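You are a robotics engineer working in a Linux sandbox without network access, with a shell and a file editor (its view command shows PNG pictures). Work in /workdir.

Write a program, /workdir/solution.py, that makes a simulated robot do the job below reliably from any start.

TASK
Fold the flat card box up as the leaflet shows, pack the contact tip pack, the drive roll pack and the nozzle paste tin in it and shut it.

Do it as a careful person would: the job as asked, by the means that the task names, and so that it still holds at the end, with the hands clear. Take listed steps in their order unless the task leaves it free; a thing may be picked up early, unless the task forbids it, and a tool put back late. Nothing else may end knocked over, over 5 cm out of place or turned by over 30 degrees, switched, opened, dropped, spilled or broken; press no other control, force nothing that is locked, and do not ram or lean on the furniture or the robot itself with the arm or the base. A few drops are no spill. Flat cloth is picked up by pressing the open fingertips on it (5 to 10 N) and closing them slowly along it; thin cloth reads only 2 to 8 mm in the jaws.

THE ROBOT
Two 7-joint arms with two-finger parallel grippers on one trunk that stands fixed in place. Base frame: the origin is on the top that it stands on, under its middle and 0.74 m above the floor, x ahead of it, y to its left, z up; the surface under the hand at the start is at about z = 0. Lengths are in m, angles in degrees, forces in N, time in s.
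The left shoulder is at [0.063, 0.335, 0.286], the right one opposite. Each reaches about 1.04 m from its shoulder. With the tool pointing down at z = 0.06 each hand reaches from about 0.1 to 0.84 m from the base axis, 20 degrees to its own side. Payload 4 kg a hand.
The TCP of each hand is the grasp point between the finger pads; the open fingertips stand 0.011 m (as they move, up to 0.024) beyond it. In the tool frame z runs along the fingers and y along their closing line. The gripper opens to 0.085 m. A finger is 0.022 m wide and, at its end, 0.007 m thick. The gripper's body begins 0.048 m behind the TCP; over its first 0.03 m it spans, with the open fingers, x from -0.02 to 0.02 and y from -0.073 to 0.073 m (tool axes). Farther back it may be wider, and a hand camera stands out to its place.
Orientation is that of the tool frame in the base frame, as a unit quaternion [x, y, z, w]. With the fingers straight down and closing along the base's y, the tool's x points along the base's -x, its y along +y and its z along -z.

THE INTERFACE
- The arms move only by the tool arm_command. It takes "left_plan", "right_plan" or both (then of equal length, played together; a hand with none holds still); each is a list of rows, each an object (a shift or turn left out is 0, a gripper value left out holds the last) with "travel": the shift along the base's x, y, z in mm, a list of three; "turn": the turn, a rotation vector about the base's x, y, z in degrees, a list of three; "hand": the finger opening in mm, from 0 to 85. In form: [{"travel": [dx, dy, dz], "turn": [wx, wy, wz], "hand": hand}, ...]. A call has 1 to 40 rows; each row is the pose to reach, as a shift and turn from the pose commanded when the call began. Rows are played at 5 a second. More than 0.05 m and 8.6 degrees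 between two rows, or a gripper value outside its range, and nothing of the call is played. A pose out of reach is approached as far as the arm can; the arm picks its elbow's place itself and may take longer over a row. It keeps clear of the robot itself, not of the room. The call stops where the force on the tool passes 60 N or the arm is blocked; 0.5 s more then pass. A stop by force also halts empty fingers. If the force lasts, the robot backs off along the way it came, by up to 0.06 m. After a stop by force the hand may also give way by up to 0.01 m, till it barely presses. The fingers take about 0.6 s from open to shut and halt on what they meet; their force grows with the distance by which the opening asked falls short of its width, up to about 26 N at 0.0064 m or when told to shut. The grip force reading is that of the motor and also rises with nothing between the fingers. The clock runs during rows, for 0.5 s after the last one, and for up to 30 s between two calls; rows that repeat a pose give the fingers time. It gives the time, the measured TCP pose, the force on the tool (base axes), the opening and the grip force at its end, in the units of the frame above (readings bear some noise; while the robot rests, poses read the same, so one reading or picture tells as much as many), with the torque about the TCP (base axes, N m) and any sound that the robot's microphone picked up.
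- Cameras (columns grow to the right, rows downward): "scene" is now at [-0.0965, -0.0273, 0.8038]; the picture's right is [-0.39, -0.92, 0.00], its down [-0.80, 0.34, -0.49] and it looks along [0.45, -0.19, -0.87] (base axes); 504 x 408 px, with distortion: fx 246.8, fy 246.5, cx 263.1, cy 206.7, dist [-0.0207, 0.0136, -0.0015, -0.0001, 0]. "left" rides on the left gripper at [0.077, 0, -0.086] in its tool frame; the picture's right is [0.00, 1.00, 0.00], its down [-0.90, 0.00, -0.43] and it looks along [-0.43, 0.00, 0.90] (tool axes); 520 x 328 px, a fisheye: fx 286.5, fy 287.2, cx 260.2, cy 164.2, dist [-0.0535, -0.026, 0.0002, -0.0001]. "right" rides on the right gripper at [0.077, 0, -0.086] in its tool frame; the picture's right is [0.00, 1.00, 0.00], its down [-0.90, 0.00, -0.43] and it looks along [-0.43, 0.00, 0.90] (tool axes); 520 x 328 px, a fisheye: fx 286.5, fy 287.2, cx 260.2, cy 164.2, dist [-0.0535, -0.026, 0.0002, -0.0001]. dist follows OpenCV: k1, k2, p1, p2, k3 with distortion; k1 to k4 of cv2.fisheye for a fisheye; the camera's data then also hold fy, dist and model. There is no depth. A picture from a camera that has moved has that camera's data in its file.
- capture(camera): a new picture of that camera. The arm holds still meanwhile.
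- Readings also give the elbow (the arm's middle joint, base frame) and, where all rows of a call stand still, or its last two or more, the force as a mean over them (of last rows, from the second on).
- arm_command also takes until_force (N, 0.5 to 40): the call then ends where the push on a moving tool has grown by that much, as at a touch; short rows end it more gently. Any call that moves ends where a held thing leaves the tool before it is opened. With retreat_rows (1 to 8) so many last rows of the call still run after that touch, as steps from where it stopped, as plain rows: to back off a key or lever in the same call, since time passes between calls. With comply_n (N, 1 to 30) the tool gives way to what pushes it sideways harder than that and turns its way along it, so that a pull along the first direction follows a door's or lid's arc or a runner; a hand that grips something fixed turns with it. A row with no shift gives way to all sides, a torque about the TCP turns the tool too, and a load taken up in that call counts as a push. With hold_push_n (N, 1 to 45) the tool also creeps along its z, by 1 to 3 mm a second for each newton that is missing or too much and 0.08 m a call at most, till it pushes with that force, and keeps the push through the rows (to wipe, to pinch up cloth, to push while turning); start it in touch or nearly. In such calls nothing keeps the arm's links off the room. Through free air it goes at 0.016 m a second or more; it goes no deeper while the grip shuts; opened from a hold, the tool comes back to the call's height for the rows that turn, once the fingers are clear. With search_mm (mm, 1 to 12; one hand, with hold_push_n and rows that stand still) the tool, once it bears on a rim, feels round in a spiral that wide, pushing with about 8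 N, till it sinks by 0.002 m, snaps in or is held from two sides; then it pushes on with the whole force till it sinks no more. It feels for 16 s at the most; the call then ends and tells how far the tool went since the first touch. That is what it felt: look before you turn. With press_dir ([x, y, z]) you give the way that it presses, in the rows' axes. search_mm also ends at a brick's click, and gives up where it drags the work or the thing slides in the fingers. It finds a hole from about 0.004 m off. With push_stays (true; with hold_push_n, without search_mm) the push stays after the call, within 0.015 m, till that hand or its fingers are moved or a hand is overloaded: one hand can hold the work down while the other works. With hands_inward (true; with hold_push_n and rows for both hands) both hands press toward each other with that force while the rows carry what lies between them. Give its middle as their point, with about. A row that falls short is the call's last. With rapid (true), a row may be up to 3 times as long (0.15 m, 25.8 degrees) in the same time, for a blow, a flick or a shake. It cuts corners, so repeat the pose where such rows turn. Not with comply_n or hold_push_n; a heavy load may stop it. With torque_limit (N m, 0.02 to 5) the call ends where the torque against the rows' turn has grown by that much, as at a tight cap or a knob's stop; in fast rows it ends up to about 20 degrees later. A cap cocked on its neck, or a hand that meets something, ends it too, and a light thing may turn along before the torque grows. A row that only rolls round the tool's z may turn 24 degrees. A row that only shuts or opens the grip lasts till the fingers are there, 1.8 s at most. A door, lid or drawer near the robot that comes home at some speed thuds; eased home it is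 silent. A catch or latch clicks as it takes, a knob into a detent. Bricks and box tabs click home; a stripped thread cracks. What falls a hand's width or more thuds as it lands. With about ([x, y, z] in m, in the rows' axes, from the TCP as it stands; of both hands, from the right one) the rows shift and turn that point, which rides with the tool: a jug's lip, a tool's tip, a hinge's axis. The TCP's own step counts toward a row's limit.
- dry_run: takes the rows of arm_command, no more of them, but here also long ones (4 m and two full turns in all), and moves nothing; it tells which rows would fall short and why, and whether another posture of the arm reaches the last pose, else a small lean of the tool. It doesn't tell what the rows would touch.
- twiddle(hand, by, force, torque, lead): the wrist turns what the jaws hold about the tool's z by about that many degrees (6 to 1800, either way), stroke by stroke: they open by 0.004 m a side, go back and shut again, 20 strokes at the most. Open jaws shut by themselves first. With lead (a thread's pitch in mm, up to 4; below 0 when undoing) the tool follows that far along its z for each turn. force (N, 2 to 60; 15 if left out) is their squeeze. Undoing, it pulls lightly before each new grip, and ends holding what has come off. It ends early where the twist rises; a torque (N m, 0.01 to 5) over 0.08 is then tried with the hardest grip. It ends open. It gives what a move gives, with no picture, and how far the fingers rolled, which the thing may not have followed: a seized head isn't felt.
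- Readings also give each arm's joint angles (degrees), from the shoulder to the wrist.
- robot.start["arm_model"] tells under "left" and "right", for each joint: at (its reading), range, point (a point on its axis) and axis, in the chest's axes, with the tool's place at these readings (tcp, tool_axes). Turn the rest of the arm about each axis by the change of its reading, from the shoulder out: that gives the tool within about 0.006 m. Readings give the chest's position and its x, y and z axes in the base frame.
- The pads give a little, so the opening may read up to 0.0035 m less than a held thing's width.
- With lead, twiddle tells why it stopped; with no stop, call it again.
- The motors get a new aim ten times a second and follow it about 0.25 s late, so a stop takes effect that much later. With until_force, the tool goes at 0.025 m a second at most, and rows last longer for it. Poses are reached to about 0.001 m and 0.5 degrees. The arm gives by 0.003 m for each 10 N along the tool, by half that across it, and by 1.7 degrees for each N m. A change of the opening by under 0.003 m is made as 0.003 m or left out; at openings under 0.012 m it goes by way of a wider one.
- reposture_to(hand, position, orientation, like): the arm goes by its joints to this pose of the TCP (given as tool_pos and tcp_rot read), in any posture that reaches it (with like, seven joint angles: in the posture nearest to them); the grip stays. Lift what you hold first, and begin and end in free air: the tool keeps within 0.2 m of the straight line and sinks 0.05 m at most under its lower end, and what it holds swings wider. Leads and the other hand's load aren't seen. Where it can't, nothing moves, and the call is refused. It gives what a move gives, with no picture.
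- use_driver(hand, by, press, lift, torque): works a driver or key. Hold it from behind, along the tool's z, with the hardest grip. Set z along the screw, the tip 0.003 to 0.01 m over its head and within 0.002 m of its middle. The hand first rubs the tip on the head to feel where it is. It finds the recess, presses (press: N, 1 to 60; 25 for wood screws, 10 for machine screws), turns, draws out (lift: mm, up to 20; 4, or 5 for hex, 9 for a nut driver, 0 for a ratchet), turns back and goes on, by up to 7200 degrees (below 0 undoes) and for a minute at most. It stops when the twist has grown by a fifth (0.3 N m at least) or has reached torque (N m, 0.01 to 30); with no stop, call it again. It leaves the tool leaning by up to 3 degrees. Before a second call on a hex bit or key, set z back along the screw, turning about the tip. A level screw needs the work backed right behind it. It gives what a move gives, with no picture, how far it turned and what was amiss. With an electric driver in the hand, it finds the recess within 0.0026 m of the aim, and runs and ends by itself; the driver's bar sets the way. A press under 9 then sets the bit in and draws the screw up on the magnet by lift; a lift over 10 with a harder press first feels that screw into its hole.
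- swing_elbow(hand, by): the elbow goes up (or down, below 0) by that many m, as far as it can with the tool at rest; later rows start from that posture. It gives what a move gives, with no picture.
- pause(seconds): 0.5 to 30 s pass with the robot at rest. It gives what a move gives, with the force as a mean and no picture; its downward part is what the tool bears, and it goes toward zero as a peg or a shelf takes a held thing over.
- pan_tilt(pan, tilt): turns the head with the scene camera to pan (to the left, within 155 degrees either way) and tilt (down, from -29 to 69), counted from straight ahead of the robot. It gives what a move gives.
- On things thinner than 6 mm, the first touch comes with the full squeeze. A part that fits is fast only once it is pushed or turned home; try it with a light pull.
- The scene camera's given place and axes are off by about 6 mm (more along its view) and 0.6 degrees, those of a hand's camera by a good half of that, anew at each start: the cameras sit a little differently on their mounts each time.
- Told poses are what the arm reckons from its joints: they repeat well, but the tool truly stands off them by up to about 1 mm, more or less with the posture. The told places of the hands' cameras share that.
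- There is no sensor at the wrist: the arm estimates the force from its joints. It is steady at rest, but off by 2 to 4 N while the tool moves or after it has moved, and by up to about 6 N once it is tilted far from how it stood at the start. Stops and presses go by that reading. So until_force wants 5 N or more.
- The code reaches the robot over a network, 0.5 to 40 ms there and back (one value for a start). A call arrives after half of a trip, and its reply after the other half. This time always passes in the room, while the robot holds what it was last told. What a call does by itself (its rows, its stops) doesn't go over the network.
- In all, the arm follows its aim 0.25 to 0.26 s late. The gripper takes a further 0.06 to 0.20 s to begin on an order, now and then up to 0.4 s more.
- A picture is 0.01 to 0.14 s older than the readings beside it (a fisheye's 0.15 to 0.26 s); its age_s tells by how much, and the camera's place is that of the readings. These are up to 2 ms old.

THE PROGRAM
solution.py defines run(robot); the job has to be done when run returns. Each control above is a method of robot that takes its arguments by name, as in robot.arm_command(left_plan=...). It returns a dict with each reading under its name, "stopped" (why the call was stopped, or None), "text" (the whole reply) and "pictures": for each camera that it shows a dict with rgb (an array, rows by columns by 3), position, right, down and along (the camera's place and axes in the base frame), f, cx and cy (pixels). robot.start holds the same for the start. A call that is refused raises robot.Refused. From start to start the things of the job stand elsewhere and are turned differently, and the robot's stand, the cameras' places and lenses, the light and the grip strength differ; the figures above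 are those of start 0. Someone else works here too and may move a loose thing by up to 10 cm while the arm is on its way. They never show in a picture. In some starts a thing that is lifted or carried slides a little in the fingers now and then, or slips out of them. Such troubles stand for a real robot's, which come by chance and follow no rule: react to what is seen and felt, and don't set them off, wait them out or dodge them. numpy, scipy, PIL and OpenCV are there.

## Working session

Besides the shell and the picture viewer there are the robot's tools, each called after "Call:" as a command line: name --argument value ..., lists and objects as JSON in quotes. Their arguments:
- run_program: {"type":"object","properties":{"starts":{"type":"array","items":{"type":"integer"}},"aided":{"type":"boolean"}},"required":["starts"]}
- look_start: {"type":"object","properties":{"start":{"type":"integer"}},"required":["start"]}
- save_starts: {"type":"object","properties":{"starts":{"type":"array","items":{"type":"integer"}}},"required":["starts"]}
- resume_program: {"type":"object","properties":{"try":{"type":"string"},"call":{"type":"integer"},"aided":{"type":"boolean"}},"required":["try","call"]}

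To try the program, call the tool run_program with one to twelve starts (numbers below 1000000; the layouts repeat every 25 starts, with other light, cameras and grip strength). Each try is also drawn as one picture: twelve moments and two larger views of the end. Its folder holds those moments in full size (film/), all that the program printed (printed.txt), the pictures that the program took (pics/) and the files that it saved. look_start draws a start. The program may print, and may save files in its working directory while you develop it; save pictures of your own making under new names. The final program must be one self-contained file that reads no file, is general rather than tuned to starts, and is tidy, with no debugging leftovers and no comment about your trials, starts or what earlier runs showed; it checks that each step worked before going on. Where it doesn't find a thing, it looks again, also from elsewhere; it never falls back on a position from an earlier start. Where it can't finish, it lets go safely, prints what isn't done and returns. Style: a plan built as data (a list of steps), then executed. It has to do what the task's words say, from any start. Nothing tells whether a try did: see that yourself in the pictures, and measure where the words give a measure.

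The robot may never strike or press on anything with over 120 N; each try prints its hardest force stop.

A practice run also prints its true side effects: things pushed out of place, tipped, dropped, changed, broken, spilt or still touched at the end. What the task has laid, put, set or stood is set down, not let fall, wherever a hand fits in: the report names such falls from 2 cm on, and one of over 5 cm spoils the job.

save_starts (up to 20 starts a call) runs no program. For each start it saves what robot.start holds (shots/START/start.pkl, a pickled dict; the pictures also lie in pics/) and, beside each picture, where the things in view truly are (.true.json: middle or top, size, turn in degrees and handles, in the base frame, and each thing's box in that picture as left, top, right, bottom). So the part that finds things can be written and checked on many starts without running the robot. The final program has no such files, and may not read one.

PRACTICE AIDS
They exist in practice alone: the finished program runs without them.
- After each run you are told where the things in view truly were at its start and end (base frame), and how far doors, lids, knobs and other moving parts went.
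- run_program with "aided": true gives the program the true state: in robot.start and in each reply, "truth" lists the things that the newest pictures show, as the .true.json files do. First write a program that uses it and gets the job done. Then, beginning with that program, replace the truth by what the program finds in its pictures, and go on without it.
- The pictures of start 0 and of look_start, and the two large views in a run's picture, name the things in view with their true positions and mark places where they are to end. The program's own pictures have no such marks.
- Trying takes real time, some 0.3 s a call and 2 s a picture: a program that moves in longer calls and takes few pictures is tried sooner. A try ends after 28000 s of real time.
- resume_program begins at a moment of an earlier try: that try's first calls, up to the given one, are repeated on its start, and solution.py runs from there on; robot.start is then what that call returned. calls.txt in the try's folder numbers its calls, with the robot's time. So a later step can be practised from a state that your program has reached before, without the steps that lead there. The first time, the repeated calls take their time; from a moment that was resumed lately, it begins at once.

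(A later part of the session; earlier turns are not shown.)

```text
truly, parts that move: flat card box left front ear turns from 90 (shut) to 0 (open) degrees: -0 at the start, -71.9 to 172.1 on the way, 89.6 at the end; flat card box inner wall turns from 90 (shut) to 0 (open) degrees: -0 at the start, -0 to 109.6 on the way, 98.2 at the end; flat card box wall top turns from 90 (shut) to 0 (open) degrees: -0 at the start, -0 to 97.3 on the way, 80.9 at the end; flat card box front wall turns from 90 (shut) to 0 (open) degrees: -0 at the start, -0 to 90.5 on the way, 89.5 at the end; flat card box left side turns from 90 (shut) to 0 (open) degrees: -0 at the start, -0 to 159 on the way, 90.5 at the end; flat card box right front ear turns from 90 (shut) to 0 (open) degrees: -0 at the start, -72.1 to 172.1 on the way, 89.6 at the end; flat card box left back ear turns from 90 (shut) to 0 (open) degrees: 0 at the start, -71.9 to 172.1 on the way, 93 at the end; flat card box right side turns from 90 (shut) to 0 (open) degrees: -0 at the start, -0 to 159 on the way, 90 at the end

start 218: the program ran to its end; ended at 1219 s after 794 calls; force stops 0; side effects: none; picture: runs/097_start218/film.png
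truly, at the start (base frame, m): flat card box middle [0.095, -0.137, 0.002], turned -179.0 degrees; contact tip pack middle [0.225, 0.176, 0.009], turned 38.0 degrees; flat card box inside top [0.095, -0.138, 0.003], turned -179.0 degrees; drive roll pack middle [0.099, 0.143, 0.009], turned 174.0 degrees; nozzle paste tin middle [0.004, 0.205, 0.01], turned -13.0 degrees; flat card box left front ear middle [0.207, -0.033, 0.002], turned to -0.0 degrees (shut 90.0, open 0.0); flat card box left side middle [0.208, -0.136, 0.002], turned to -0.0 degrees (shut 90.0, open 0.0); flat card box inner wall middle [0.093, 0.026, 0.002], turned to -0.0 degrees (shut 90.0, open 0.0); flat card box wall top middle [0.094, -0.004, 0.002], turned to -0.0 degrees (shut 90.0, open 0.0); flat card box front wall middle [0.094, -0.033, 0.002], turned to -0.0 degrees (shut 90.0, open 0.0); flat card box left back ear middle [0.209, -0.238, 0.002], turned to 0.0 degrees (shut 90.0, open 0.0)
truly, at the end (base frame, m): flat card box middle [0.234, -0.338, 0.002], turned 173.0 degrees; flat card box back wall middle [0.224, -0.415, 0.028], turned to 87.6 degrees (shut 90.0, open 0.0); flat card box left lid wing middle [0.314, -0.352, 0.035], turned to 92.7 degrees (shut 90.0, open 0.0); flat card box left side middle [0.32, -0.349, 0.028], turned to 90.0 degrees (shut 90.0, open 0.0); flat card box lid middle [0.233, -0.345, 0.055], turned to 91.8 degrees (shut 90.0, open 0.0); flat card box wall top middle [0.244, -0.265, 0.055], turned to 82.9 degrees (shut 90.0, open 0.0); flat card box front wall middle [0.244, -0.262, 0.028], turned to 89.5 degrees (shut 90.0, open 0.0); flat card box lid flap middle [0.242, -0.273, 0.034], turned to 87.9 degrees (shut 90.0, open 0.0); flat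 card box inner wall middle [0.243, -0.269, 0.029], turned to 96.3 degrees (shut 90.0, open 0.0); flat card box right lid wing middle [0.153, -0.331, 0.035], turned to 91.7 degrees (shut 90.0, open 0.0); flat card box right side middle [0.148, -0.327, 0.028], turned to 89.5 degrees (shut 90.0, open 0.0)
truly, parts that move: flat card box left front ear turns from 90 (shut) to 0 (open) degrees: -0 at the start, -72.1 to 172 on the way, 89.6 at the end; flat card box left side turns from 90 (shut) to 0 (open) degrees: -0 at the start, -0 to 159 on the way, 90 at the end; flat card box inner wall turns from 90 (shut) to 0 (open) degrees: -0 at the start, -0 to 108.5 on the way, 96.3 at the end; flat card box wall top turns from 90 (shut) to 0 (open) degrees: -0 at the start, -0 to 97.1 on the way, 82.9 at the end; flat card box front wall turns from 90 (shut) to 0 (open) degrees: -0 at the start, -0.1 to 90.2 on the way, 89.5 at the end; flat card box left back ear turns from 90 (shut) to 0 (open) degrees: 0 at the start, -72 to 172 on the way, 89.9 at the end; flat card box left lid wing turns from 90 (shut) to 0 (open) degrees: 0 at the start, 0 to 158.4 on the way, 92.7 at the end; flat card box back wall turns from 90 (shut) to 0 (open) degrees: -0 at the start, -0.5 to 90.5 on the way, 87.6 at the end

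start 219: the program ran to its end; ended at 953 s after 628 calls; force stops 0; side effects: none; picture: runs/097_start219/film.png
truly, at the start (base frame, m): flat card box middle [0.28, -0.384, 0.002], turned 74.0 degrees; contact tip pack middle [0.565, -0.532, 0.009], turned 9.0 degrees; flat card box inside top [0.278, -0.384, 0.003], turned 74.0 degrees; drive roll pack middle [0.435, -0.594, 0.009], turned 133.0 degrees; nozzle paste tin middle [0.57, -0.669, 0.01], turned -154.0 degrees; leaflet middle [0.505, -0.148, 0.133], turned -35.0 degrees; flat card box left front ear middle [0.347, -0.521, 0.002], turned to -0.0 degrees (shut 90.0, open 0.0); flat card box inner wall middle [0.436, -0.429, 0.002], turned to -0.0 degrees (shut 90.0, open 0.0); flat card box wall top middle [0.408, -0.421, 0.002], turned to -0.0 degrees (shut 90.0, open 0.0); flat card box front wall middle [0.379, -0.413, 0.002], turned to -0.0 degrees (shut 90.0, open 0.0); flat card box left side middle [0.249, -0.493, 0.002], turned to -0.0 degrees (shut 90.0, open 0.0); flat card box right front ear middle [0.409, -0.304, 0.002], turned to -0.0 degrees (shut 90.0, open 0.0); flat card box left back ear middle [0.15, -0.465, 0.002], turned to 0.0 degrees (shut 90.0, open 0.0); flat card box right side middle [0.311, -0.275, 0.002], turned to -0.0 degrees (shut 90.0, open 0.0)
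truly, at the end (base frame, m): flat card box wall top middle [0.211, -0.219, 0.055], turned to 79.9 degrees (shut 90.0, open 0.0); flat card box right back ear middle [0.282, -0.359, 0.028], turned to 90.1 degrees (shut 90.0, open 0.0); flat card box front wall middle [0.208, -0.217, 0.028], turned to 89.6 degrees (shut 90.0, open 0.0); flat card box lid flap middle [0.217, -0.224, 0.033], turned to 87.6 degrees (shut 90.0, open 0.0); flat card box inner wall middle [0.214, -0.221, 0.03], turned to 99.2 degrees (shut 90.0, open 0.0); flat card box left side middle [0.323, -0.204, 0.028], turned to 90.8 degrees (shut 90.0, open 0.0); flat card box right lid wing middle [0.214, -0.331, 0.035], turned to 93.7 degrees (shut 90.0, open 0.0); flat card box right side middle [0.208, -0.332, 0.028], turned to 90.6 degrees (shut 90.0, open 0.0); leaflet middle [0.505, -0.148, 0.133], turned -35.0 degrees; flat card box lid middle [0.271, -0.273, 0.055], turned to 92.1 degrees (shut 90.0, open 0.0); flat card box back wall middle [0.323, -0.32, 0.028], turned to 87.6 degrees (shut 90.0, open 0.0)
truly, parts that move: flat card box left front ear turns from 90 (shut) to 0 (open) degrees: -0 at the start, -72.6 to 172 on the way, 89.6 at the end; flat card box inner wall turns from 90 (shut) to 0 (open) degrees: -0 at the start, -0 to 109.4 on the way, 99.2 at the end; flat card box wall top turns from 90 (shut) to 0 (open) degrees: -0 at the start, -0 to 91.7 on the way, 79.9 at the end; flat card box front wall turns from 90 (shut) to 0 (open) degrees: -0 at the start, -0.1 to 91.1 on the way, 89.6 at the end; flat card box left side turns from 90 (shut) to 0 (open) degrees: -0 at the start, -0 to 159.2 on the way, 90.8 at the end; flat card box right front ear turns from 90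 (shut) to 0 (open) degrees: -0 at the start, -70.3 to 172 on the way, 89.6 at the end; flat card box left back ear turns from 90 (shut) to 0 (open) degrees: 0 at the start, -72.5 to 172 on the way, 91.6 at the end; flat card box right side turns from 90 (shut) to 0 (open) degrees: -0 at the start, -0 to 158.5 on the way, 90.6 at the end
Setback: the contact tip pack is not where it was
Once more: pack the contact tip pack
```

```bash
cd /workdir && ls runs | tail -20 && cat runs/097_start2026/log.txt | head -150
```

```text
095_start3052
095_start4078
095_start5104
095_start6130
095_start7156
095_start8182
095_start9208
096_start10234
097_start1000
097_start10234
097_start2026
097_start212
097_start213
097_start214
097_start215
097_start216
097_start217
097_start218
097_start219
097_start7156
  items 0 dri 29.0/-57
  look 1 t16 4x1 m0.98 sd4.5 err [-1.2  0.4] 0.1
  look 2 t42 1x1 m0.97 sd3.0 err [ 0.1 -0.8] 0.1
  look 3 t54 1x1 m0.98 sd1.3 err [-0.4  1.6] 0.0
  look 4 t63 1x1 m0.97 sd1.9 err [-0.4  1. ] 0.3
  look 5 t77 1x1 m0.97 sd1.3 err [ 0.3 -0.1] 0.3
  items 6 con 1.1/-2 dri 6.2/-1 noz 14.9/0
slide left 0.88 [-88. 220.] 0 DRAG
  look 7 t93 1x1 m0.97 sd1.3 err [0.2 0.9] 0.2
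  look 8 t106 1x1 m0.97 sd1.6 err [-0.2  2.1] 0.1
slide left 0.92 [ 0. 22.] 0 DRAG
  look 9 t116 1x1 m0.96 sd1.2 err [-0.6  1.8] 0.2
  look 10 t122 1x1 m0.97 sd1.3 err [0.4 0.9] 0.4
choice raise the right side 0.7 left [153.5  30.    3. ] [ 0.  -0.4 -0.9] hold [-25.   30.   10.1] [ 0.5 -0.5 -0.8]
  look 11 t140 1x1 m0.97 sd1.1 err [0.5 0.4] 0.4
   tip up 0 off -2.0 table -0.3 top force 9.1
  look 12 t159 1x1 m0.97 sd1.3 err [0.6 0.5] 0.3 Rside 30(30) c39
   overfold [-3.2  3.1 12.7] [-2.4  0.4 -1.7]
  look 13 t179 1x1 m0.98 sd1.2 err [0.6 0.1] 0.2 Rside 93(92) c121 Rbear -38(-38) c20 Rfear -38(-38) c29
Done: raise the right side
   at 179.4 cpu 9
slide left 0.76 [ 22. 110.] -45 pinch
  look 14 t190 1x1 m0.97 sd1.3 err [0.5 0.3] 0.3
  look 15 t199 1x1 m0.95 sd1.4 err [-0.4  0.2] 0.6
choice raise the left side 0.7 right [-153.5   30.     3. ] [ 0.   0.4 -0.9] hold [50.  30.   4.5] [-0.  -0.2 -1. ]
  look 16 t213 1x1 m0.97 sd1.0 err [-0.   1.2] 0.5
   tip up 0 off -2.7 table 0.0 top force 10.1
  look 17 t234 1x1 m0.97 sd1.1 err [-0.7  0.3] 0.4 Lside 33(31) c20
   overfold [ 1.4 -1.3 14.9] [-2.6 -0.3 -2.1]
  look 18 t255 1x1 m0.97 sd1.0 err [-0.3  0.4] 0.4 Lside 91(92) c25 Lbear -38(-39) c2 Lfear -39(-39) c0?
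Done: raise the left side
   at 255.3 cpu 13
   inspect Lfear
  look 19 t271 1x1 m0.99 sd1.0 err [-0.9  0.6] 0.5 Lfear -38(-39) c7
choice fold the left front ear in 0.86 right [-140.5 -115.3   14.2] [ 0.3  0.2 -0.9] hold [25.  45.   5.3] [-0.1  0.1 -1. ]
  look 20 t290 1x1 m0.98 sd0.8 err [-0.7  0.2] 0.4
  look 21 t313 1x1 m0.98 sd0.9 err [-0.8  0.5] 0.1 Lfear 92(92) c16
Done: fold the left front ear in
   at 313.1 cpu 15
slide left 0.92 [  0. -44.] -45 pinch
  look 22 t333 1x1 m0.98 sd1.1 err [-1.2  0.7] -0.1
  look 23 t341 1x1 m0.97 sd1.3 err [-2. -1.] 0.1
slide left 0.92 [-30.1   1.2] -36 pinch
  look 24 t345 1x1 m0.97 sd1.1 err [-1.2 -0.5] 0.2
  look 25 t354 1x1 m0.98 sd1.2 err [ 0.2 -0.3] 0.2
choice fold the right front ear in 0.91 right [ 140.5 -115.3   12. ] [-0.3  0.  -1. ] hold [-50.   45.    5.3] [-0.1 -0.1 -1. ]
  look 26 t366 1x1 m0.98 sd0.9 err [-0.2 -0.2] 0.2
  look 27 t391 1x1 m0.97 sd0.9 err [-0.4 -0.8] 0.4 Rfear 92(92) c14
Done: fold the right front ear in
   at 390.9 cpu 19
choice fold the right back ear in 0.82 left [140.5 115.3  12. ] [-0.3  0.  -1. ] hold [  0.  -45.    6.1] [ 0.   0.4 -0.9]
  look 28 t402 1x1 m0.98 sd0.8 err [-0.4 -0.5] 0.3
  look 29 t426 1x1 m0.98 sd0.9 err [-0.5 -0.1] 0.4 Rbear 93(93) c20
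Done: fold the right back ear in
   at 426.3 cpu 20
choice fold the left back ear in 0.57 left [-140.5  115.3   14.2] [ 0.3 -0.2 -0.9] hold [  0.  -45.    4.5] [-0.2  0.  -1. ]
  look 30 t451 1x1 m0.92 sd0.9 err [ 0.  -0.7] 0.2
  look 31 t474 1x1 m0.95 sd0.9 err [-0.1 -0.8] 0.1 Lbear 91(92) c6
Done: fold the left back ear in
   at 474.4 cpu 22
slide left 0.92 [ 0. 22.] -36 pinch
  look 32 t491 1x1 m0.98 sd1.0 err [-0.4 -1.1] 0.3
  look 33 t499 1x1 m0.98 sd1.1 err [ 0.1 -0.2] -0.0
choice roll the front wall over the ears and lock it 0.72 right [   0. -202.    3.] [-0.4  0.  -0.9] hold [ 0.  25.   7.8] [-0.  -0.4 -0.9]
  look 34 t513 1x1 m0.98 sd0.8 err [-0.2 -0.5] 0.0
   tip up 0 off -3.4 table 0.0 top force 6.1
  look 35 t533 1x1 m0.98 sd0.9 err [-0.2 -0.6] -0.0 front 0(0) c53 top 0(6) c33 inner 39(31) c29
  peek ironed Lside=91 Rside=92 front=88 inner=26 top=85 [ 0.3  3.8 36.5] [-2.7  0.9 30.9]
  peek squeezed Lside=91 Rside=91 front=90 inner=109 top=71 [ 0.4  2.8 36.4] [ 1.7  1.7 -2.8]
   ! 574.2 heard: click, click
   lock 8.5 9.7 [ 1.2 -0.6  6. ] 2
  look 36 t579 1x1 m0.98 sd0.9 err [-0.4 -1.1] 0.1 front 90(90) c204 top 81(80) c-2? inner 98(99) c12
Done: roll the front wall over the ears and lock it
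   at 579.0 cpu 26
choice bend the lid's flap up as a handle 0.69 right [  0. 332.   3.] [ 0.2  0.  -1. ] hold [  0.  170.   10.1] [-0.6  0.  -0.8]
  look 37 t601 1x1 m0.97 sd0.8 err [ 0.4 -1. ] 0.0
   tip up 0 off -1.6 table 0.2 top force 9.7
  look 38 t620 1x1 m0.98 sd0.9 err [ 1.3 -1.1] 0.3 flap 30(30) c34
   overfold [0.1 1.7 2.3] [ 0.7 -0.2 -0.3]
  look 39 t640 1x1 m0.97 sd0.9 err [ 1.4 -1.2] 0.3 flap 56(57) c36
Done: bend the lid's flap up as a handle
   at 639.7 cpu 28
slide left 0.92 [ 22. -88.] 0 pinch
  look 40 t657 1x1 m0.98 sd1.0 err [ 0.4 -1. ] 0.1
  look 41 t666 1x1 m0.95 sd1.3 err [-0.7 -0.6] 0.1
choice fold the back wall up and lay the lid back 0.54 left [  0. 332.   3.] [-0.2  0.  -1. ] hold [0.  0.  7.8] [-0.3  0.3 -0.9]
  look 42 t682 1x1 m0.98 sd0.9 err [-0.  -0.5] 0.3
  peek gripped back=0 flap=88 lid=1 [-2.9 -0.1  1.3] [ 1.6 -0.2 36.2]
  peek upright Rwing=0 back=90 flap=-21 lid=22 [-2.9  2.6 -3.3] [ 1.8  0.1 35.7]
  look 43 t703 1x1 m0.98 sd1.0 err [-0.1 -0.4] 0.2 back 6(6) c84 lid 9 c68 flap 38(35) c32
Done: fold the back wall up and lay the lid back
   at 703.0 cpu 31
choice fold the lid's flap 0.65 left [-25. 332.   3.] [-0.2  0.  -1. ] hold [-25.  170.   10.1] [-0.5  0.5 -0.8]
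  look 44 t718 1x1 m0.97 sd0.9 err [0.3 0.1] 0.3
   overfold [-0.9  2.4  2.6] [ 0.3 -0.4  0.2]
  look 45 t737 1x1 m0.98 sd0.9 err [ 1.  -0.7] 0.2 flap 69(68) c10
Done: fold the lid's flap
   at 736.8 cpu 33
choice fold the lid's left wing 0.62 left [-141.  200.    3.] [ 0.   0.2 -1. ] hold [ 25.  185.    7.8] [-0.4  0.  -0.9]
  look 46 t760 1x1 m0.94 sd0.9 err [ 1.  -1.6] 0.3
   tip up 0 off -2.8 table 0.0 top force 10.0
  look 47 t779 1x1 m0.94 sd1.0 err [ 0.5 -0.9] 0.2 Lwing 30(31) c17
   overfold [ 0.3 -1.1  4.5] [-0.3  0.2 -0.6]
  look 48 t799 1x1 m0.95 sd1.0 err [ 0.  -0.9] 0.1 Lwing 91(93) c15
Done: fold the lid's left wing
   at 799.2 cpu 35
slide left 0.87 [-44. 110.] -117 pinch
  look 49 t814 1x1 m0.97 sd1.1 err [-0.2 -0.8] 0.1
  look 50 t825 1x1 m0.97 sd1.1 err [0.2 0.9] 0.1
slide left 0.92 [-216.5  -12. ] -72 pinch
  look 51 t838 1x1 m0.98 sd1.0 err [0.9 0.5] 0.0
  look 52 t849 1x1 m0.97 sd1.3 err [-1.  1.] -0.2
choice fold the lid's right wing 0.86 left [141. 220.   3.] [ 0.  0. -1.] hold [  0.  220.   10.1] [ 0.6 -0.  -0.8]
  look 53 t864 1x1 m0.97 sd0.9 err [-0.7  1. ] -0.3
   tip up 0 off -2.8 table 0.1 top force 11.5
  look 54 t884 1x1 m0.96 sd1.0 err [0.4 0.2] -0.2 Rwing 31(30) c31
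   overfold [ 0.3 -0.8  4.6] [-0.   0.4 -0. ]
  look 55 t904 1x1 m0.97 sd1.0 err [0.  0.2] -0.3 Rwing 92(93) c15
Done: fold the lid's right wing
   at 904.3 cpu 39
choice pack the contact tip pack 0.85 right [255.  374.6   5.3] [-0.1  0.2 -1. ]
  stride left 913.5 [-40.   2.   0.  94.  -0.  84.  -0.] off [12.  0. 13.  0. -1.  0.  1.]
  items 56 con 1.5/-0
   ! 934.0 heard: thud
   ! 934.0 stopped (right hand): the held thing left the tool; the commanded pose is now the measured one
Setback: the arm stopped (right hand): the held thing left the tool; the commanded pose is now the measured one
  items 57 con 1.9/0
choice pack the contact tip pack 1.01 right [241.4 308.2   3. ] [ 0.  0. -1.]
Once more: pack the contact tip pack
  items 58 con 1.2/0
   ! 966.1 stopped (right hand): the held thing left the tool; the commanded pose is now the measured one
Setback: the arm stopped (right hand): the held thing left the tool; the commanded pose is now the measured one
  items 59 con 1.8/1
slide left 0.92 [ 0. 44.] 0 pinch
  look 60 t988 1x1 m0.96 sd1.1 err [-0.5  0.5] -0.2
  look 61 t997 1x1 m0.96 sd1.2 err [-1.2  0.1] -0.5
choice pack the contact tip pack 0.91 right [239.9 181.4   3. ] [ 0.  0. -1.]
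Once more: pack the contact tip pack
  items 62 con 1.9/1
   ! 1014.9 stopped (right hand): the held thing left the tool; the commanded pose is now the measured one
Setback: the arm stopped (right hand): the held thing left the tool; the commanded pose is now the measured one
  items 63 con 3.5/2
slide left 0.92 [ 0. 44.] 0 pinch
  look 64 t1030 1x1 m0.96 sd1.1 err [-1.1  0.2] -0.5
  look 65 t1039 1x1 m0.96 sd1.3 err [-0.3  0.4] 0.5
choice pack the contact tip pack 0.84 right [231.  145.6   5.3] [ 0.2  0.1 -1. ]
Once more: pack the contact tip pack
  items 66 con 1.4/-1
   ! 1057.5 stopped (right hand): the held thing left the tool; the commanded pose is now the measured one
Setback: the arm stopped (right hand): the held thing left the tool; the commanded pose is now the measured one
```

```bash
cd /workdir && wc -l src/* && cat src/i_steps.py
```

```text
   139 src/a_geometry.py
   103 src/b_arm.py
   146 src/c_world.py
   332 src/d_plan.py
   171 src/e_rig.py
   222 src/f1_view.py
   211 src/f2_outline.py
   191 src/f3_eyes.py
   362 src/g_ops.py
   193 src/h_cell.py
   373 src/i_steps.py
  2443 total
# ---------------------------------------------------------------- the steps

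FLOOR_SPOTS = (-50, -25, 0, 25, 50)
LID_FOOTING = np.array([(-50, 150, 0), (50, 150, 0), (-50, 265, 0), (50, 265, 0)], float)


class Fold:
    """A step that folds part of the box with one hand while the other holds the box down."""
    press = 34
    result, accepted = {}, {}

    def __init__(self):
        self.jobs, self.tried = {}, False

    def job(self, shape, scene):
        key = frozenset(shape.items())
        if key not in self.jobs:
            self.jobs[key] = self.make_job(shape)
        return self.jobs[key]

    def crowding(self, scene):
        return {name for name, frame in scene.items.items() if apart(frame, scene.box)[0] < 420}

    def perform(self, cell, choice):
        self.tried = True
        choice.shun()
        cell.take_hold(choice, self.press)
        try:
            self.act(cell, choice, choice.work)
        finally:
            cell.let_go()
            cell.eyes.doubt(shift=3, yaw=1.5, expected=self.result)

    def set_ajar(self, cell, choice, creases, crease, length, lift, enough):
        """Tips a panel up till it is seen to stand far enough off the table; the last of the creases is its own."""
        for _ in range(4):
            angles = {name: cell.scene.angles.get(name, 0) for name in creases}
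            angle = sum(angles.values())
            if angle >= enough:
                return
            tip_up(cell.rig, choice.work.hand, Stroke(choice.work, cell.scene.box), crease, length, angle * (angle > 5), lift)
            cell.let_go()
            cell.eyes.doubt(shift=3, yaw=1.5, expected={**angles, creases[-1]: enough + 8})
            cell.take_hold(choice, self.press)
        raise Trouble("the finger keeps slipping off the card's edge")

    def is_done(self, cell):
        cell.inspect(self.accepted)
        return self.tried and all(low <= cell.scene.angles.get(name, 0) <= high for name, (low, high) in self.accepted.items())


class RaiseSide(Fold):
    def __init__(self, sx):
        super().__init__()
        self.panel, self.ears = ("side", sx), [("ear", sx, sy) for sy in (1, -1)]
        self.result = {self.panel: 90, **dict.fromkeys(self.ears, -38)}
        self.accepted = {self.panel: (84, 102)}

    def __str__(self):
        return f"raise the {'right' if self.panel[1] > 0 else 'left'} side"

    def make_job(self, shape):
        states = [{**shape, self.panel: side, **dict.fromkeys(self.ears, ear)}
                  for side, ear in ((10, 0), (25, 0), (45, 0), (90, 0), (115, 0), (140, 0), (155, -60), (120, -30), (90, -30))]
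        return Job(lifting_ways(self.panel, WALL_HEIGHT, (0, -30, 30), [(10, 35), (-22, 22), (30, 80)]),
                   holding_ways(FLOOR_SPOTS, (-30, 0, 30), states), states)

    def act(self, cell, choice, work):
        self.set_ajar(cell, choice, [self.panel], 0, WALL_HEIGHT, 70, 20)
        fold_over(cell.rig, work.hand, Stroke(work, cell.scene.box), WALL_HEIGHT, 159, 5)


class FoldEar(Fold):
    def __init__(self, sx, sy):
        super().__init__()
        self.panel = ("ear", sx, sy)
        self.result, self.accepted = {self.panel: 90}, {self.panel: (80, 115)}

    def __str__(self):
        return f"fold the {'right' if self.panel[1] > 0 else 'left'} {'back' if self.panel[2] > 0 else 'front'} ear in"

    def make_job(self, shape):
        states = [{**shape, self.panel: angle} for angle in (-28, 0, 45, 90, 130, 170)]
        return Job(ear_ways(*self.panel[1:]), holding_ways(FLOOR_SPOTS, (-45, 0, 45), states), states)

    def act(self, cell, choice, work):
        fold_ear(cell.rig, work.hand, work, cell.scene.box)


class RollFront(Fold):
    result = {"front": 89.5, "top": 81.5, "inner": 97.5}
    accepted = {"front": (84, 96)}

    def __str__(self):
        return "roll the front wall over the ears and lock it"

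    def make_job(self, shape):
        states = [{**shape, "front": front, "top": top, "inner": top}
                  for front, top in ((0, 6), (12, 15), (45, 10), (90, 0), (90, 25), (90, 45), (90, 70))]
        keys = [(60, 70), (-20, 85), (68, 24, 24), (0, 58, 24), (-5, 20, -13), (-3, 85)]
        return Job(lifting_ways("front", -INNER_EDGE - WALL_Y, (0, -15, 15), keys, 50),
                   holding_ways((-25, 0, 25), (0, 25, 45), states), states)

    def act(self, cell, choice, work):
        front, top, inner = [cell.scene.angles.get(name, 0) for name in self.result]
        curled = front >= 32 and top + inner > 80
        if front < 32:
            self.set_ajar(cell, choice, list(self.result), -INNER_EDGE - WALL_Y - 55, 55, 84, 30)
            swing_front(cell.rig, work.hand, Stroke(work, cell.scene.box))
        if not curled:
            iron_top(cell.rig, work.hand, Stroke(work, cell.scene.box))
        lock_front(cell.rig, work.hand, Stroke(work, cell.scene.box), CATCH if curled else GATHER)

    def is_done(self, cell):
        if cell.rig.clicks < 2:
            cell.inspect(self.result)
        elif super().is_done(cell):
            cell.eyes.lock({**dict.fromkeys(cell.shape, 90), **self.result})
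            return True
        return False


class CreaseBack(Fold):
    result = {"back": 6, "lid": 9, "flap": 42}
    accepted = {"flap": (20, 75)}
    raised = False

    def __str__(self):
        return "fold the back wall up and lay the lid back"

    def make_job(self, shape):
        creases = ((0, 0), (14, 56), (52, 39), (90, 22), (55, 18))
        states = [{**shape, "back": back, "lid": lid, "flap": 90 - back - lid} for back, lid in creases + ((7, 9), (0, 26), (30, 15))]
        keys = [tuple(lid_point(back, lid, FLAP_Y - LID_Y) + (-4, 22)) for back, lid in creases]
        return Job(lifting_ways("back", FLAP_Y + TUCK - WALL_Y, (0, -25, 25), keys, 50),
                   holding_ways((-25, 0, 25), (-25, 0, 25), states), states, LID_FOOTING)

    def act(self, cell, choice, work):
        raise_back(cell.rig, work.hand, PadStroke(work, cell.scene.box))
        self.raised = True

    def is_done(self, cell):
        return self.raised and super().is_done(cell)


class FoldLidEdge(Fold):
    """Folds a wing or the flap, with the lid pressed flat."""

    def __init__(self, name, panel, slides, overfold, rest, accepted):
        super().__init__()
        self.panel, self.name, self.slides, self.overfold = panel, name, slides, overfold
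        self.result, self.accepted = {panel: rest}, {panel: accepted}

    def __str__(self):
        return self.name

    def make_job(self, shape):
        states = [{**shape, "back": 2 * ("back" in shape), "lid": 0, self.panel: angle} for angle in np.linspace(15, self.overfold, 5)]
        return Job(lifting_ways(self.panel, TUCK, self.slides, [(10, 30), (-22, 18), (30, 80)]),
                   holding_ways(FLOOR_SPOTS, (170, 185, 200, 220), states), states, LID_FOOTING)

    def act(self, cell, choice, work):
        self.set_ajar(cell, choice, [self.panel], 0, TUCK, 70, 20)
        fold_over(cell.rig, work.hand, Stroke(work, cell.scene.box), TUCK, self.overfold, 5)


class ShutLid(Fold):
    press = 9
    result = {"back": 89, "lid": 92, "flap": 87}
    accepted = {"back": (84, 96), "lid": (85, 100)}

    def __str__(self):
        return "shut the lid and tuck it in"

    def make_job(self, shape):
        creases = ((7, 9), (30, 25), (50, 35), (72, 40), (90, 90))
        return Job(pushing_ways(), tucking_ways(), [{**shape, "back": back, "lid": lid} for back, lid in creases])

    def act(self, cell, choice, work):
        shut_lid(cell.rig, work.hand, Stroke(work, cell.scene.box), Stroke(choice.hold, cell.scene.box))
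        cell.rig.nudge(work.hand, 60 * Z)


class Carry:
    """A step that takes an item from one place to another."""
    result = {}

    def __init__(self, name):
        self.name, self.tried = name, []

    def perform(self, cell, choice):
        pick, place = choice.work, choice.work.detail["place"]
        self.tried.append((pick.hand, pick.detail["grasp"]))
        self.pick_up(cell, pick)
        try:
            cell.rig.nudge(pick.hand, 80 * Z, carrying=True)
            cell.go(place)
            self.deliver(cell, place)
        except Trouble:
            if self.is_held(cell.rig, pick):
                self.put_back(cell, pick)
            raise

    def put_back(self, cell, pick):
        with suppress(Trouble):
            cell.go(pick)
        cell.rig.nudge(pick.hand, -cell.rig.aim[pick.hand][2, 3] * Z, step=6, until_force=6)
        cell.rig.grip(pick.hand, pick.opening)

    @staticmethod
    def is_held(rig, way):
        return abs(rig.opening(way.hand) - way.detail["width"]) < 8

    def pick_up(self, cell, pick):
        rig = cell.rig
        cell.go(pick)
        rig.grip(pick.hand, pick.opening)
        above, down = cell.eyes.watch_item(self.name, pick.hand, within=25) @ pick.poses
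        rig.move(pick.hand, above, shifted(down, 30 * Z))
        rig.move(pick.hand, down, step=8, until_force=8)
        if rig.aim[pick.hand][2, 3] < down[2, 3] + 5:
            rig.grip(pick.hand, 0)
        del cell.scene.items[self.name]
        if not self.is_held(rig, pick):
            rig.grip(pick.hand, pick.opening)
            raise Trouble(f"the fingers did not close on the {self.name}")

    def set_down(self, cell, place, leeway):
        rig, hand, (above, down) = cell.rig, place.hand, cell.scene.box @ place.poses
        rig.move(hand, above, carrying=True)
        if self.is_held(rig, place):
            rig.move(hand, shifted(down, -1.5 * Z), step=6, until_force=6)
        if not self.is_held(rig, place):
            raise Trouble(f"the {self.name} slipped out of the fingers")
        if rig.aim[hand][2, 3] > down[2, 3] + leeway:
            raise Trouble(f"the {self.name} met something on its way down")
        log('   placed', rig.opening(hand), rig.force(hand), rig.measured(hand)[:3, 3] - down[:3, 3])
        rig.grip(hand, place.opening)
        rig.move(hand, above)


class Pack(Carry):
    def __init__(self, name, slot):
        super().__init__(name)
        self.slot = pose([*slot, CARD], turn(Z, 90))

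    def __str__(self):
        return f"pack the {self.name}"

    def job(self, shape, scene):
        return PackingJob(self.name, [(self.slot, 0)], [(1, lean) for lean in (0, -12, 12, -24, 24)], self.tried, shape, scene)

    def crowding(self, scene):
        return {name for name, frame in scene.items.items() if apart(frame, scene.place_of(self.name))[0] < 100}

    def deliver(self, cell, place):
        cell.eyes.watch_box([place.hand], within=12)
        self.set_down(cell, place, 24)
        cell.packed[self.name] = place.detail["item"]
        cell.eyes.doubt(shift=2, yaw=1)

    def is_done(self, cell):
        way = None
        for _ in range(3 if self.name in cell.packed else 0):
            found = cell.eyes.item_in_box(self.name)
            if found is not None:
                log('   in box', found[:2, 3], round(yaw_of(found)))
                cell.packed[self.name] = found
                return True
            way = cell.view(cell.scene.box[:3, 3], 270, unlike=way)
        cell.packed.pop(self.name, None)
        return False


class SetAside(Carry):
    """Moves an item that leaves too little room for other work, or that lies too awkwardly to be packed."""
    moved = False

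    def __str__(self):
        return f"set the {self.name} aside"

    def crowding(self, scene):
        return set()

    def job(self, shape, scene):
        spots = bench_points(scene, 60)
        spots = spots[(scene.inset(spots) > 70) & (scene.distance(spots + 20 * Z) > 90) & (norm(spots - scene.box[:3, 3]) > 500)]
        now = scene.place_of(self.name)
        places = [(np.linalg.inv(scene.box) @ pose(spot, now[:3, :3]), norm(spot - now[:3, 3]) / 2000) for spot in spots]
        job = PackingJob(self.name, places, list(product((0, 1), (0, -20, 20, -38, 38))), self.tried, shape, scene)
        job.moves_with_box = False
        return job

    def deliver(self, cell, place):
        self.set_down(cell, place, 8)
        cell.scene.items[self.name], self.moved = cell.scene.box @ place.detail["item"], True

    def is_done(self, cell):
        return self.moved or self.name in cell.packed


def make_plan():
    """The stages in the leaflet's order. The steps of one stage may be done in any order."""
    return [
        [RaiseSide(sx) for sx in (1, -1)],
        [FoldEar(sx, sy) for sx in (1, -1) for sy in (1, -1)],
        [RollFront()],
        [FoldLidEdge("bend the lid's flap up as a handle", "flap", (0, -25, 25), 94, 48, (36, 80))],
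        [CreaseBack()],
        [FoldLidEdge("fold the lid's right wing", ("wing", 1), (20, 0), 161, 92, (86, 105)),
         FoldLidEdge("fold the lid's left wing", ("wing", -1), (-20, 0), 161, 92, (86, 105)),
         FoldLidEdge("fold the lid's flap", "flap", (0, -25, 25), 120, 65, (58, 76))],
        [Pack("contact tip pack", (-30, -25))],
        [Pack("drive roll pack", (30, -18))],
        [Pack("nozzle paste tin", (-24, 41))],
        [ShutLid()]]


def next_step(cell, plan, unmoved):
    """The step to do now and how. Items that leave no room for it are first set aside, if they are unmoved."""
    while True:
        crowding = plan[0][0].crowding(cell.scene) & unmoved
        step, choice = cell.prepare(plan[0], plan[1] if len(plan) > 1 else [], bool(crowding))
        if choice.work:
            return step, choice
        if crowding:
            plan.insert(0, [SetAside(name) for name in sorted(crowding)])
            unmoved -= crowding
        elif isinstance(step, SetAside):
            del plan[0]
        else:
            cell.eyes.forget()
            unmoved.update(ITEMS)
            raise Trouble(f"the hands cannot get into place to {step}")


MOST_ATTEMPTS = 9


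def execute(cell, plan):
    """Works through the plan, taking each step out of it once it is seen to be done."""
    attempts, unmoved = 0, set(ITEMS)
    while plan and attempts <= MOST_ATTEMPTS:
        save_state(cell, plan)
        try:
            cell.take_stock()
            step = next((step for step in plan[0] if step.is_done(cell)), None)
            if step:
                print(f"Done: {step}")
                log('   at', cell.rig.reading['clock'], cpu())
                cell.shape.update(step.result)
                plan[0].remove(step)
                plan[:], attempts = [stage for stage in plan if stage], attempts - 1 if isinstance(step, SetAside) else 0
                continue
            if attempts < MOST_ATTEMPTS:
                step, choice = next_step(cell, plan, unmoved)
                if step.tried:
                    print(f"Once more: {step}")
                step.perform(cell, choice)
        except (Trouble, ValueError) as trouble:     # the latter comes from a search with nothing to choose from
            print(f"Setback: {trouble}")
            cell.let_go()
        attempts += 1


def run(robot):
    cell, plan = Cell(robot), make_plan()
    execute(cell, plan)
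    with suppress(Trouble, ValueError):
        cell.stand_clear()
    for stage in plan:
        for step in stage:
            print(f"Not done: {step}")
```

```bash
cd /workdir && cat runs/097_start2026/log.txt | sed -n 150,220p; ls runs/097_start2026; grep -n "left the tool\|thud" runs/097_*/log.txt | cut -c1-140; grep -h "placed" runs/097_*/log.txt
```

```text
Setback: the arm stopped (right hand): the held thing left the tool; the commanded pose is now the measured one
  items 67 con 2.4/-0
choice pack the contact tip pack 0.98 left [232.9 130.8   3. ] [ 0.  0. -1.]
Once more: pack the contact tip pack
  items 68 con 1.8/-0
  look 69 t1089 1x1 m0.96 sd1.1 err [-0.1  0. ] 0.5
   placed 42.1 [-1.7  0.4  0.8] [ 0.1 -0.3  0.9]
  look 70 t1098 1x1 m0.98 sd1.0 err [0.3 0.5] 0.4
   in box [-30.2 -24.8] 90
Done: pack the contact tip pack
   at 1098.7 cpu 44
choice pack the drive roll pack 0.78 left [204.  475.7   5.3] [-0.2 -0.  -1. ]
  items 71 dri 2.6/0
  look 72 t1124 1x1 m0.95 sd1.4 err [0.2 0.5] 0.5
   placed 40.0 [ 0.  -1.6 -1.3] [-0.1  0.1  0.2]
  look 73 t1132 1x1 m0.98 sd1.0 err [0.6 0.7] 0.5
   in box [ 29.9 -19.9] -92
Done: pack the drive roll pack
   at 1133.2 cpu 45
choice pack the nozzle paste tin 1.01 left [210.3 600.1   3. ] [ 0.  0. -1.]
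  items 74 noz 1.5/0
  look 75 t1165 1x1 m0.96 sd1.1 err [0.2 0.6] 0.6
   placed 49.7 [-0.8 -0.1  2.9] [ 0.1 -0.1 -0.7]
  look 76 t1173 1x1 m0.98 sd1.0 err [0.6 0.6] 0.6
   in box [-23.9  39. ] -180
Done: pack the nozzle paste tin
   at 1174.0 cpu 47
choice shut the lid and tuck it in 0.45 right [  0.  299.6  23.1] [ 0.4  0.  -0.9] hold [  0.  -81.   55.5] [ 0.2  0.4 -0.9]
  look 77 t1191 1x1 m0.98 sd0.9 err [-0.6  1. ] 0.4
  peek over Lwing=93 Rwing=93 back=90 flap=69 lid=51 [-1.2  2.5 10.1] [ 0.6 -3.2  3.1]
  peek tucked Lwing=93 Rwing=93 back=90 flap=99 lid=61 [-1.4  2.5  1. ] [ 0.7 -1.4  3.3]
  peek in Lwing=93 Rwing=93 back=90 flap=106 lid=77 [-0.9  3.5  0.2] [ 1.9 -1.9  7.8]
  peek let go Lwing=93 Rwing=93 back=90 flap=97 lid=80 [-1.4  0.   0.9] [ 2.5 -0.9  4. ]
  peek home Lwing=93 Rwing=93 back=90 flap=88 lid=92 [-1.4 -0.2  0.8] [1.2 0.1 5.3]
  look 78 t1228 1x1 m0.97 sd0.9 err [-0.4  0.6] 0.4 back 88(88) c194 lid 96(92) c40 flap 84(87) c2?
Done: shut the lid and tuck it in
   at 1228.0 cpu 49
calls.txt
contact.txt
film
film.png
log.txt
looks.pkl
pics
printed.txt
solution.py
states.pkl
runs/097_start1000/log.txt:24:   ! 192.0 stopped (right hand): the held thing left the tool; the commanded pose is now the measured one
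runs/097_start1000/log.txt:25:Setback: the arm stopped (right hand): the held thing left the tool; the commanded pose is now the measured on
runs/097_start2026/log.txt:124:   ! 934.0 heard: thud
runs/097_start2026/log.txt:125:   ! 934.0 stopped (right hand): the held thing left the tool; the commanded pose is now the measured one
runs/097_start2026/log.txt:126:Setback: the arm stopped (right hand): the held thing left the tool; the commanded pose is now the measured o
runs/097_start2026/log.txt:131:   ! 966.1 stopped (right hand): the held thing left the tool; the commanded pose is now the measured one
runs/097_start2026/log.txt:132:Setback: the arm stopped (right hand): the held thing left the tool; the commanded pose is now the measured o
runs/097_start2026/log.txt:140:   ! 1014.9 stopped (right hand): the held thing left the tool; the commanded pose is now the measured one
runs/097_start2026/log.txt:141:Setback: the arm stopped (right hand): the held thing left the tool; the commanded pose is now the measured o
runs/097_start2026/log.txt:149:   ! 1057.5 stopped (right hand): the held thing left the tool; the commanded pose is now the measured one
runs/097_start2026/log.txt:150:Setback: the arm stopped (right hand): the held thing left the tool; the commanded pose is now the measured o
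runs/097_start213/log.txt:141:   ! 1039.6 stopped (right hand): the held thing left the tool; the commanded pose is now the measured one
runs/097_start213/log.txt:142:Setback: the arm stopped (right hand): the held thing left the tool; the commanded pose is now the measured on
   placed 49.2 [ 0.7 -1.2  4.7] [ 0.4 -0.2  0.6]
   placed 42.0 [-2.9  0.   2.9] [ 0.5  0.8 -0.2]
   placed 40.0 [-0.7 -0.6  2.8] [ 0.6 -0.1 -0.4]
   placed 42.0 [ 1.1 -1.1  2.8] [ 0.3  0.  -0. ]
   placed 40.0 [-0.1 -2.1  2.9] [-0.1 -0.   0.3]
   placed 48.800000000000004 [ 0.9 -1.6  3.3] [-0.  -0.6  0.1]
   placed 42.0 [0.5 1.5 0.9] [0.  0.2 0.1]
   placed 40.0 [ 0.8  0.  -1.1] [ 0.2 -0.1  1. ]
   placed 49.6 [-0.3 -1.1  0.7] [-0.2 -0.3  0.1]
   placed 42.1 [-1.7  0.4  0.8] [ 0.1 -0.3  0.9]
   placed 40.0 [ 0.  -1.6 -1.3] [-0.1  0.1  0.2]
   placed 49.7 [-0.8 -0.1  2.9] [ 0.1 -0.1 -0.7]
   placed 42.0 [0.7 1.1 1.6] [-0.2  0.5  0.2]
   placed 39.9 [-0.2  0.9  1.9] [0.3 0.3 0.3]
   placed 50.0 [0.  1.4 2. ] [-0.5  0.   0.3]
   placed 42.2 [-1.   0.6  1.3] [-0.4 -0.  -0.2]
   placed 39.9 [ 1.1  0.4 -0.2] [0.1 0.3 2.9]
   placed 49.5 [0.8 1.3 1.8] [-0.3  0.1  0.2]
   placed 42.0 [-1.1 -0.5  1.4] [ 0.6  0.1 -0. ]
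   placed 40.0 [ 0.5 -0.7  2.5] [-0.2  0.1  0. ]
   placed 49.2 [1.6 0.3 2.5] [ 0.1 -0.1  0.1]
   placed 42.3 [1.7 1.3 0.7] [ 0.8 -0.2 -0.6]
   placed 39.9 [-0.1  0.3  0.3] [ 0.3 -0.7 -0.1]
   placed 49.6 [ 0.6 -0.2  2.3] [-0.1  0.4  0. ]
   placed 49.5 [ 0.5 -0.7  1.9] [ 0.3  0.3 -0.2]
   placed 74.80000000000001 [ 0.9 -0.9  2.5] [-0.5 -0.2  0.3]
   placed 42.0 [ 1.8 -0.6  0.8] [-0.1 -0.1  0.2]
   placed 42.0 [ 0.8 -1.1  2. ] [0.5 0.3 0.1]
   placed 40.5 [ 1.2 -1.7  2. ] [ 0.2 -0.2 -0.2]
   placed 49.3 [-0.4 -1.   2. ] [ 0.2 -0.2 -0.2]
   placed 49.6 [-1.  -0.4 -0.8] [-0.2  0.   0. ]
   placed 40.0 [ 0.1 -1.4 -1.9] [-0.1 -0.5 -0.4]
   placed 42.3 [-1.1  0.5  0. ] [-0.4  0.1  0.3]
   placed 42.3 [ 1.7 -0.8 -1. ] [-0.3  0.  -0.1]
   placed 40.0 [ 0.6 -0.9 -2.1] [ 0.5  0.  -0.2]
   placed 49.6 [ 0.7 -0.5 -2.5] [0.3 0.6 0.3]
   placed 42.0 [ 1.4 -0.1  2. ] [ 0.4 -0.3  0.4]
   placed 39.9 [0.9 0.2 1.4] [ 0.7 -0.5  0.6]
   placed 50.0 [ 1.2 -1.1  2.4] [ 0.9 -0.5  0.8]
   placed 42.3 [2.3 0.9 0.4] [ 0.1 -0.1 -0.4]
   placed 39.9 [3.8 0.4 0.2] [-0.3  0.1 -0.1]
   placed 48.9 [2.7 1.4 2.2] [ 0.9 -0.2  0.5]
   placed 42.5 [-0.8  1.1  2.7] [-0.4 -0.   0.3]
   placed 40.099999999999994 [-1.7  0.1 -0.8] [ 0.6 -0.1 -0.3]
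   placed 49.9 [0.4 2.2 0.7] [-1.1 -0.3 -0.3]
```

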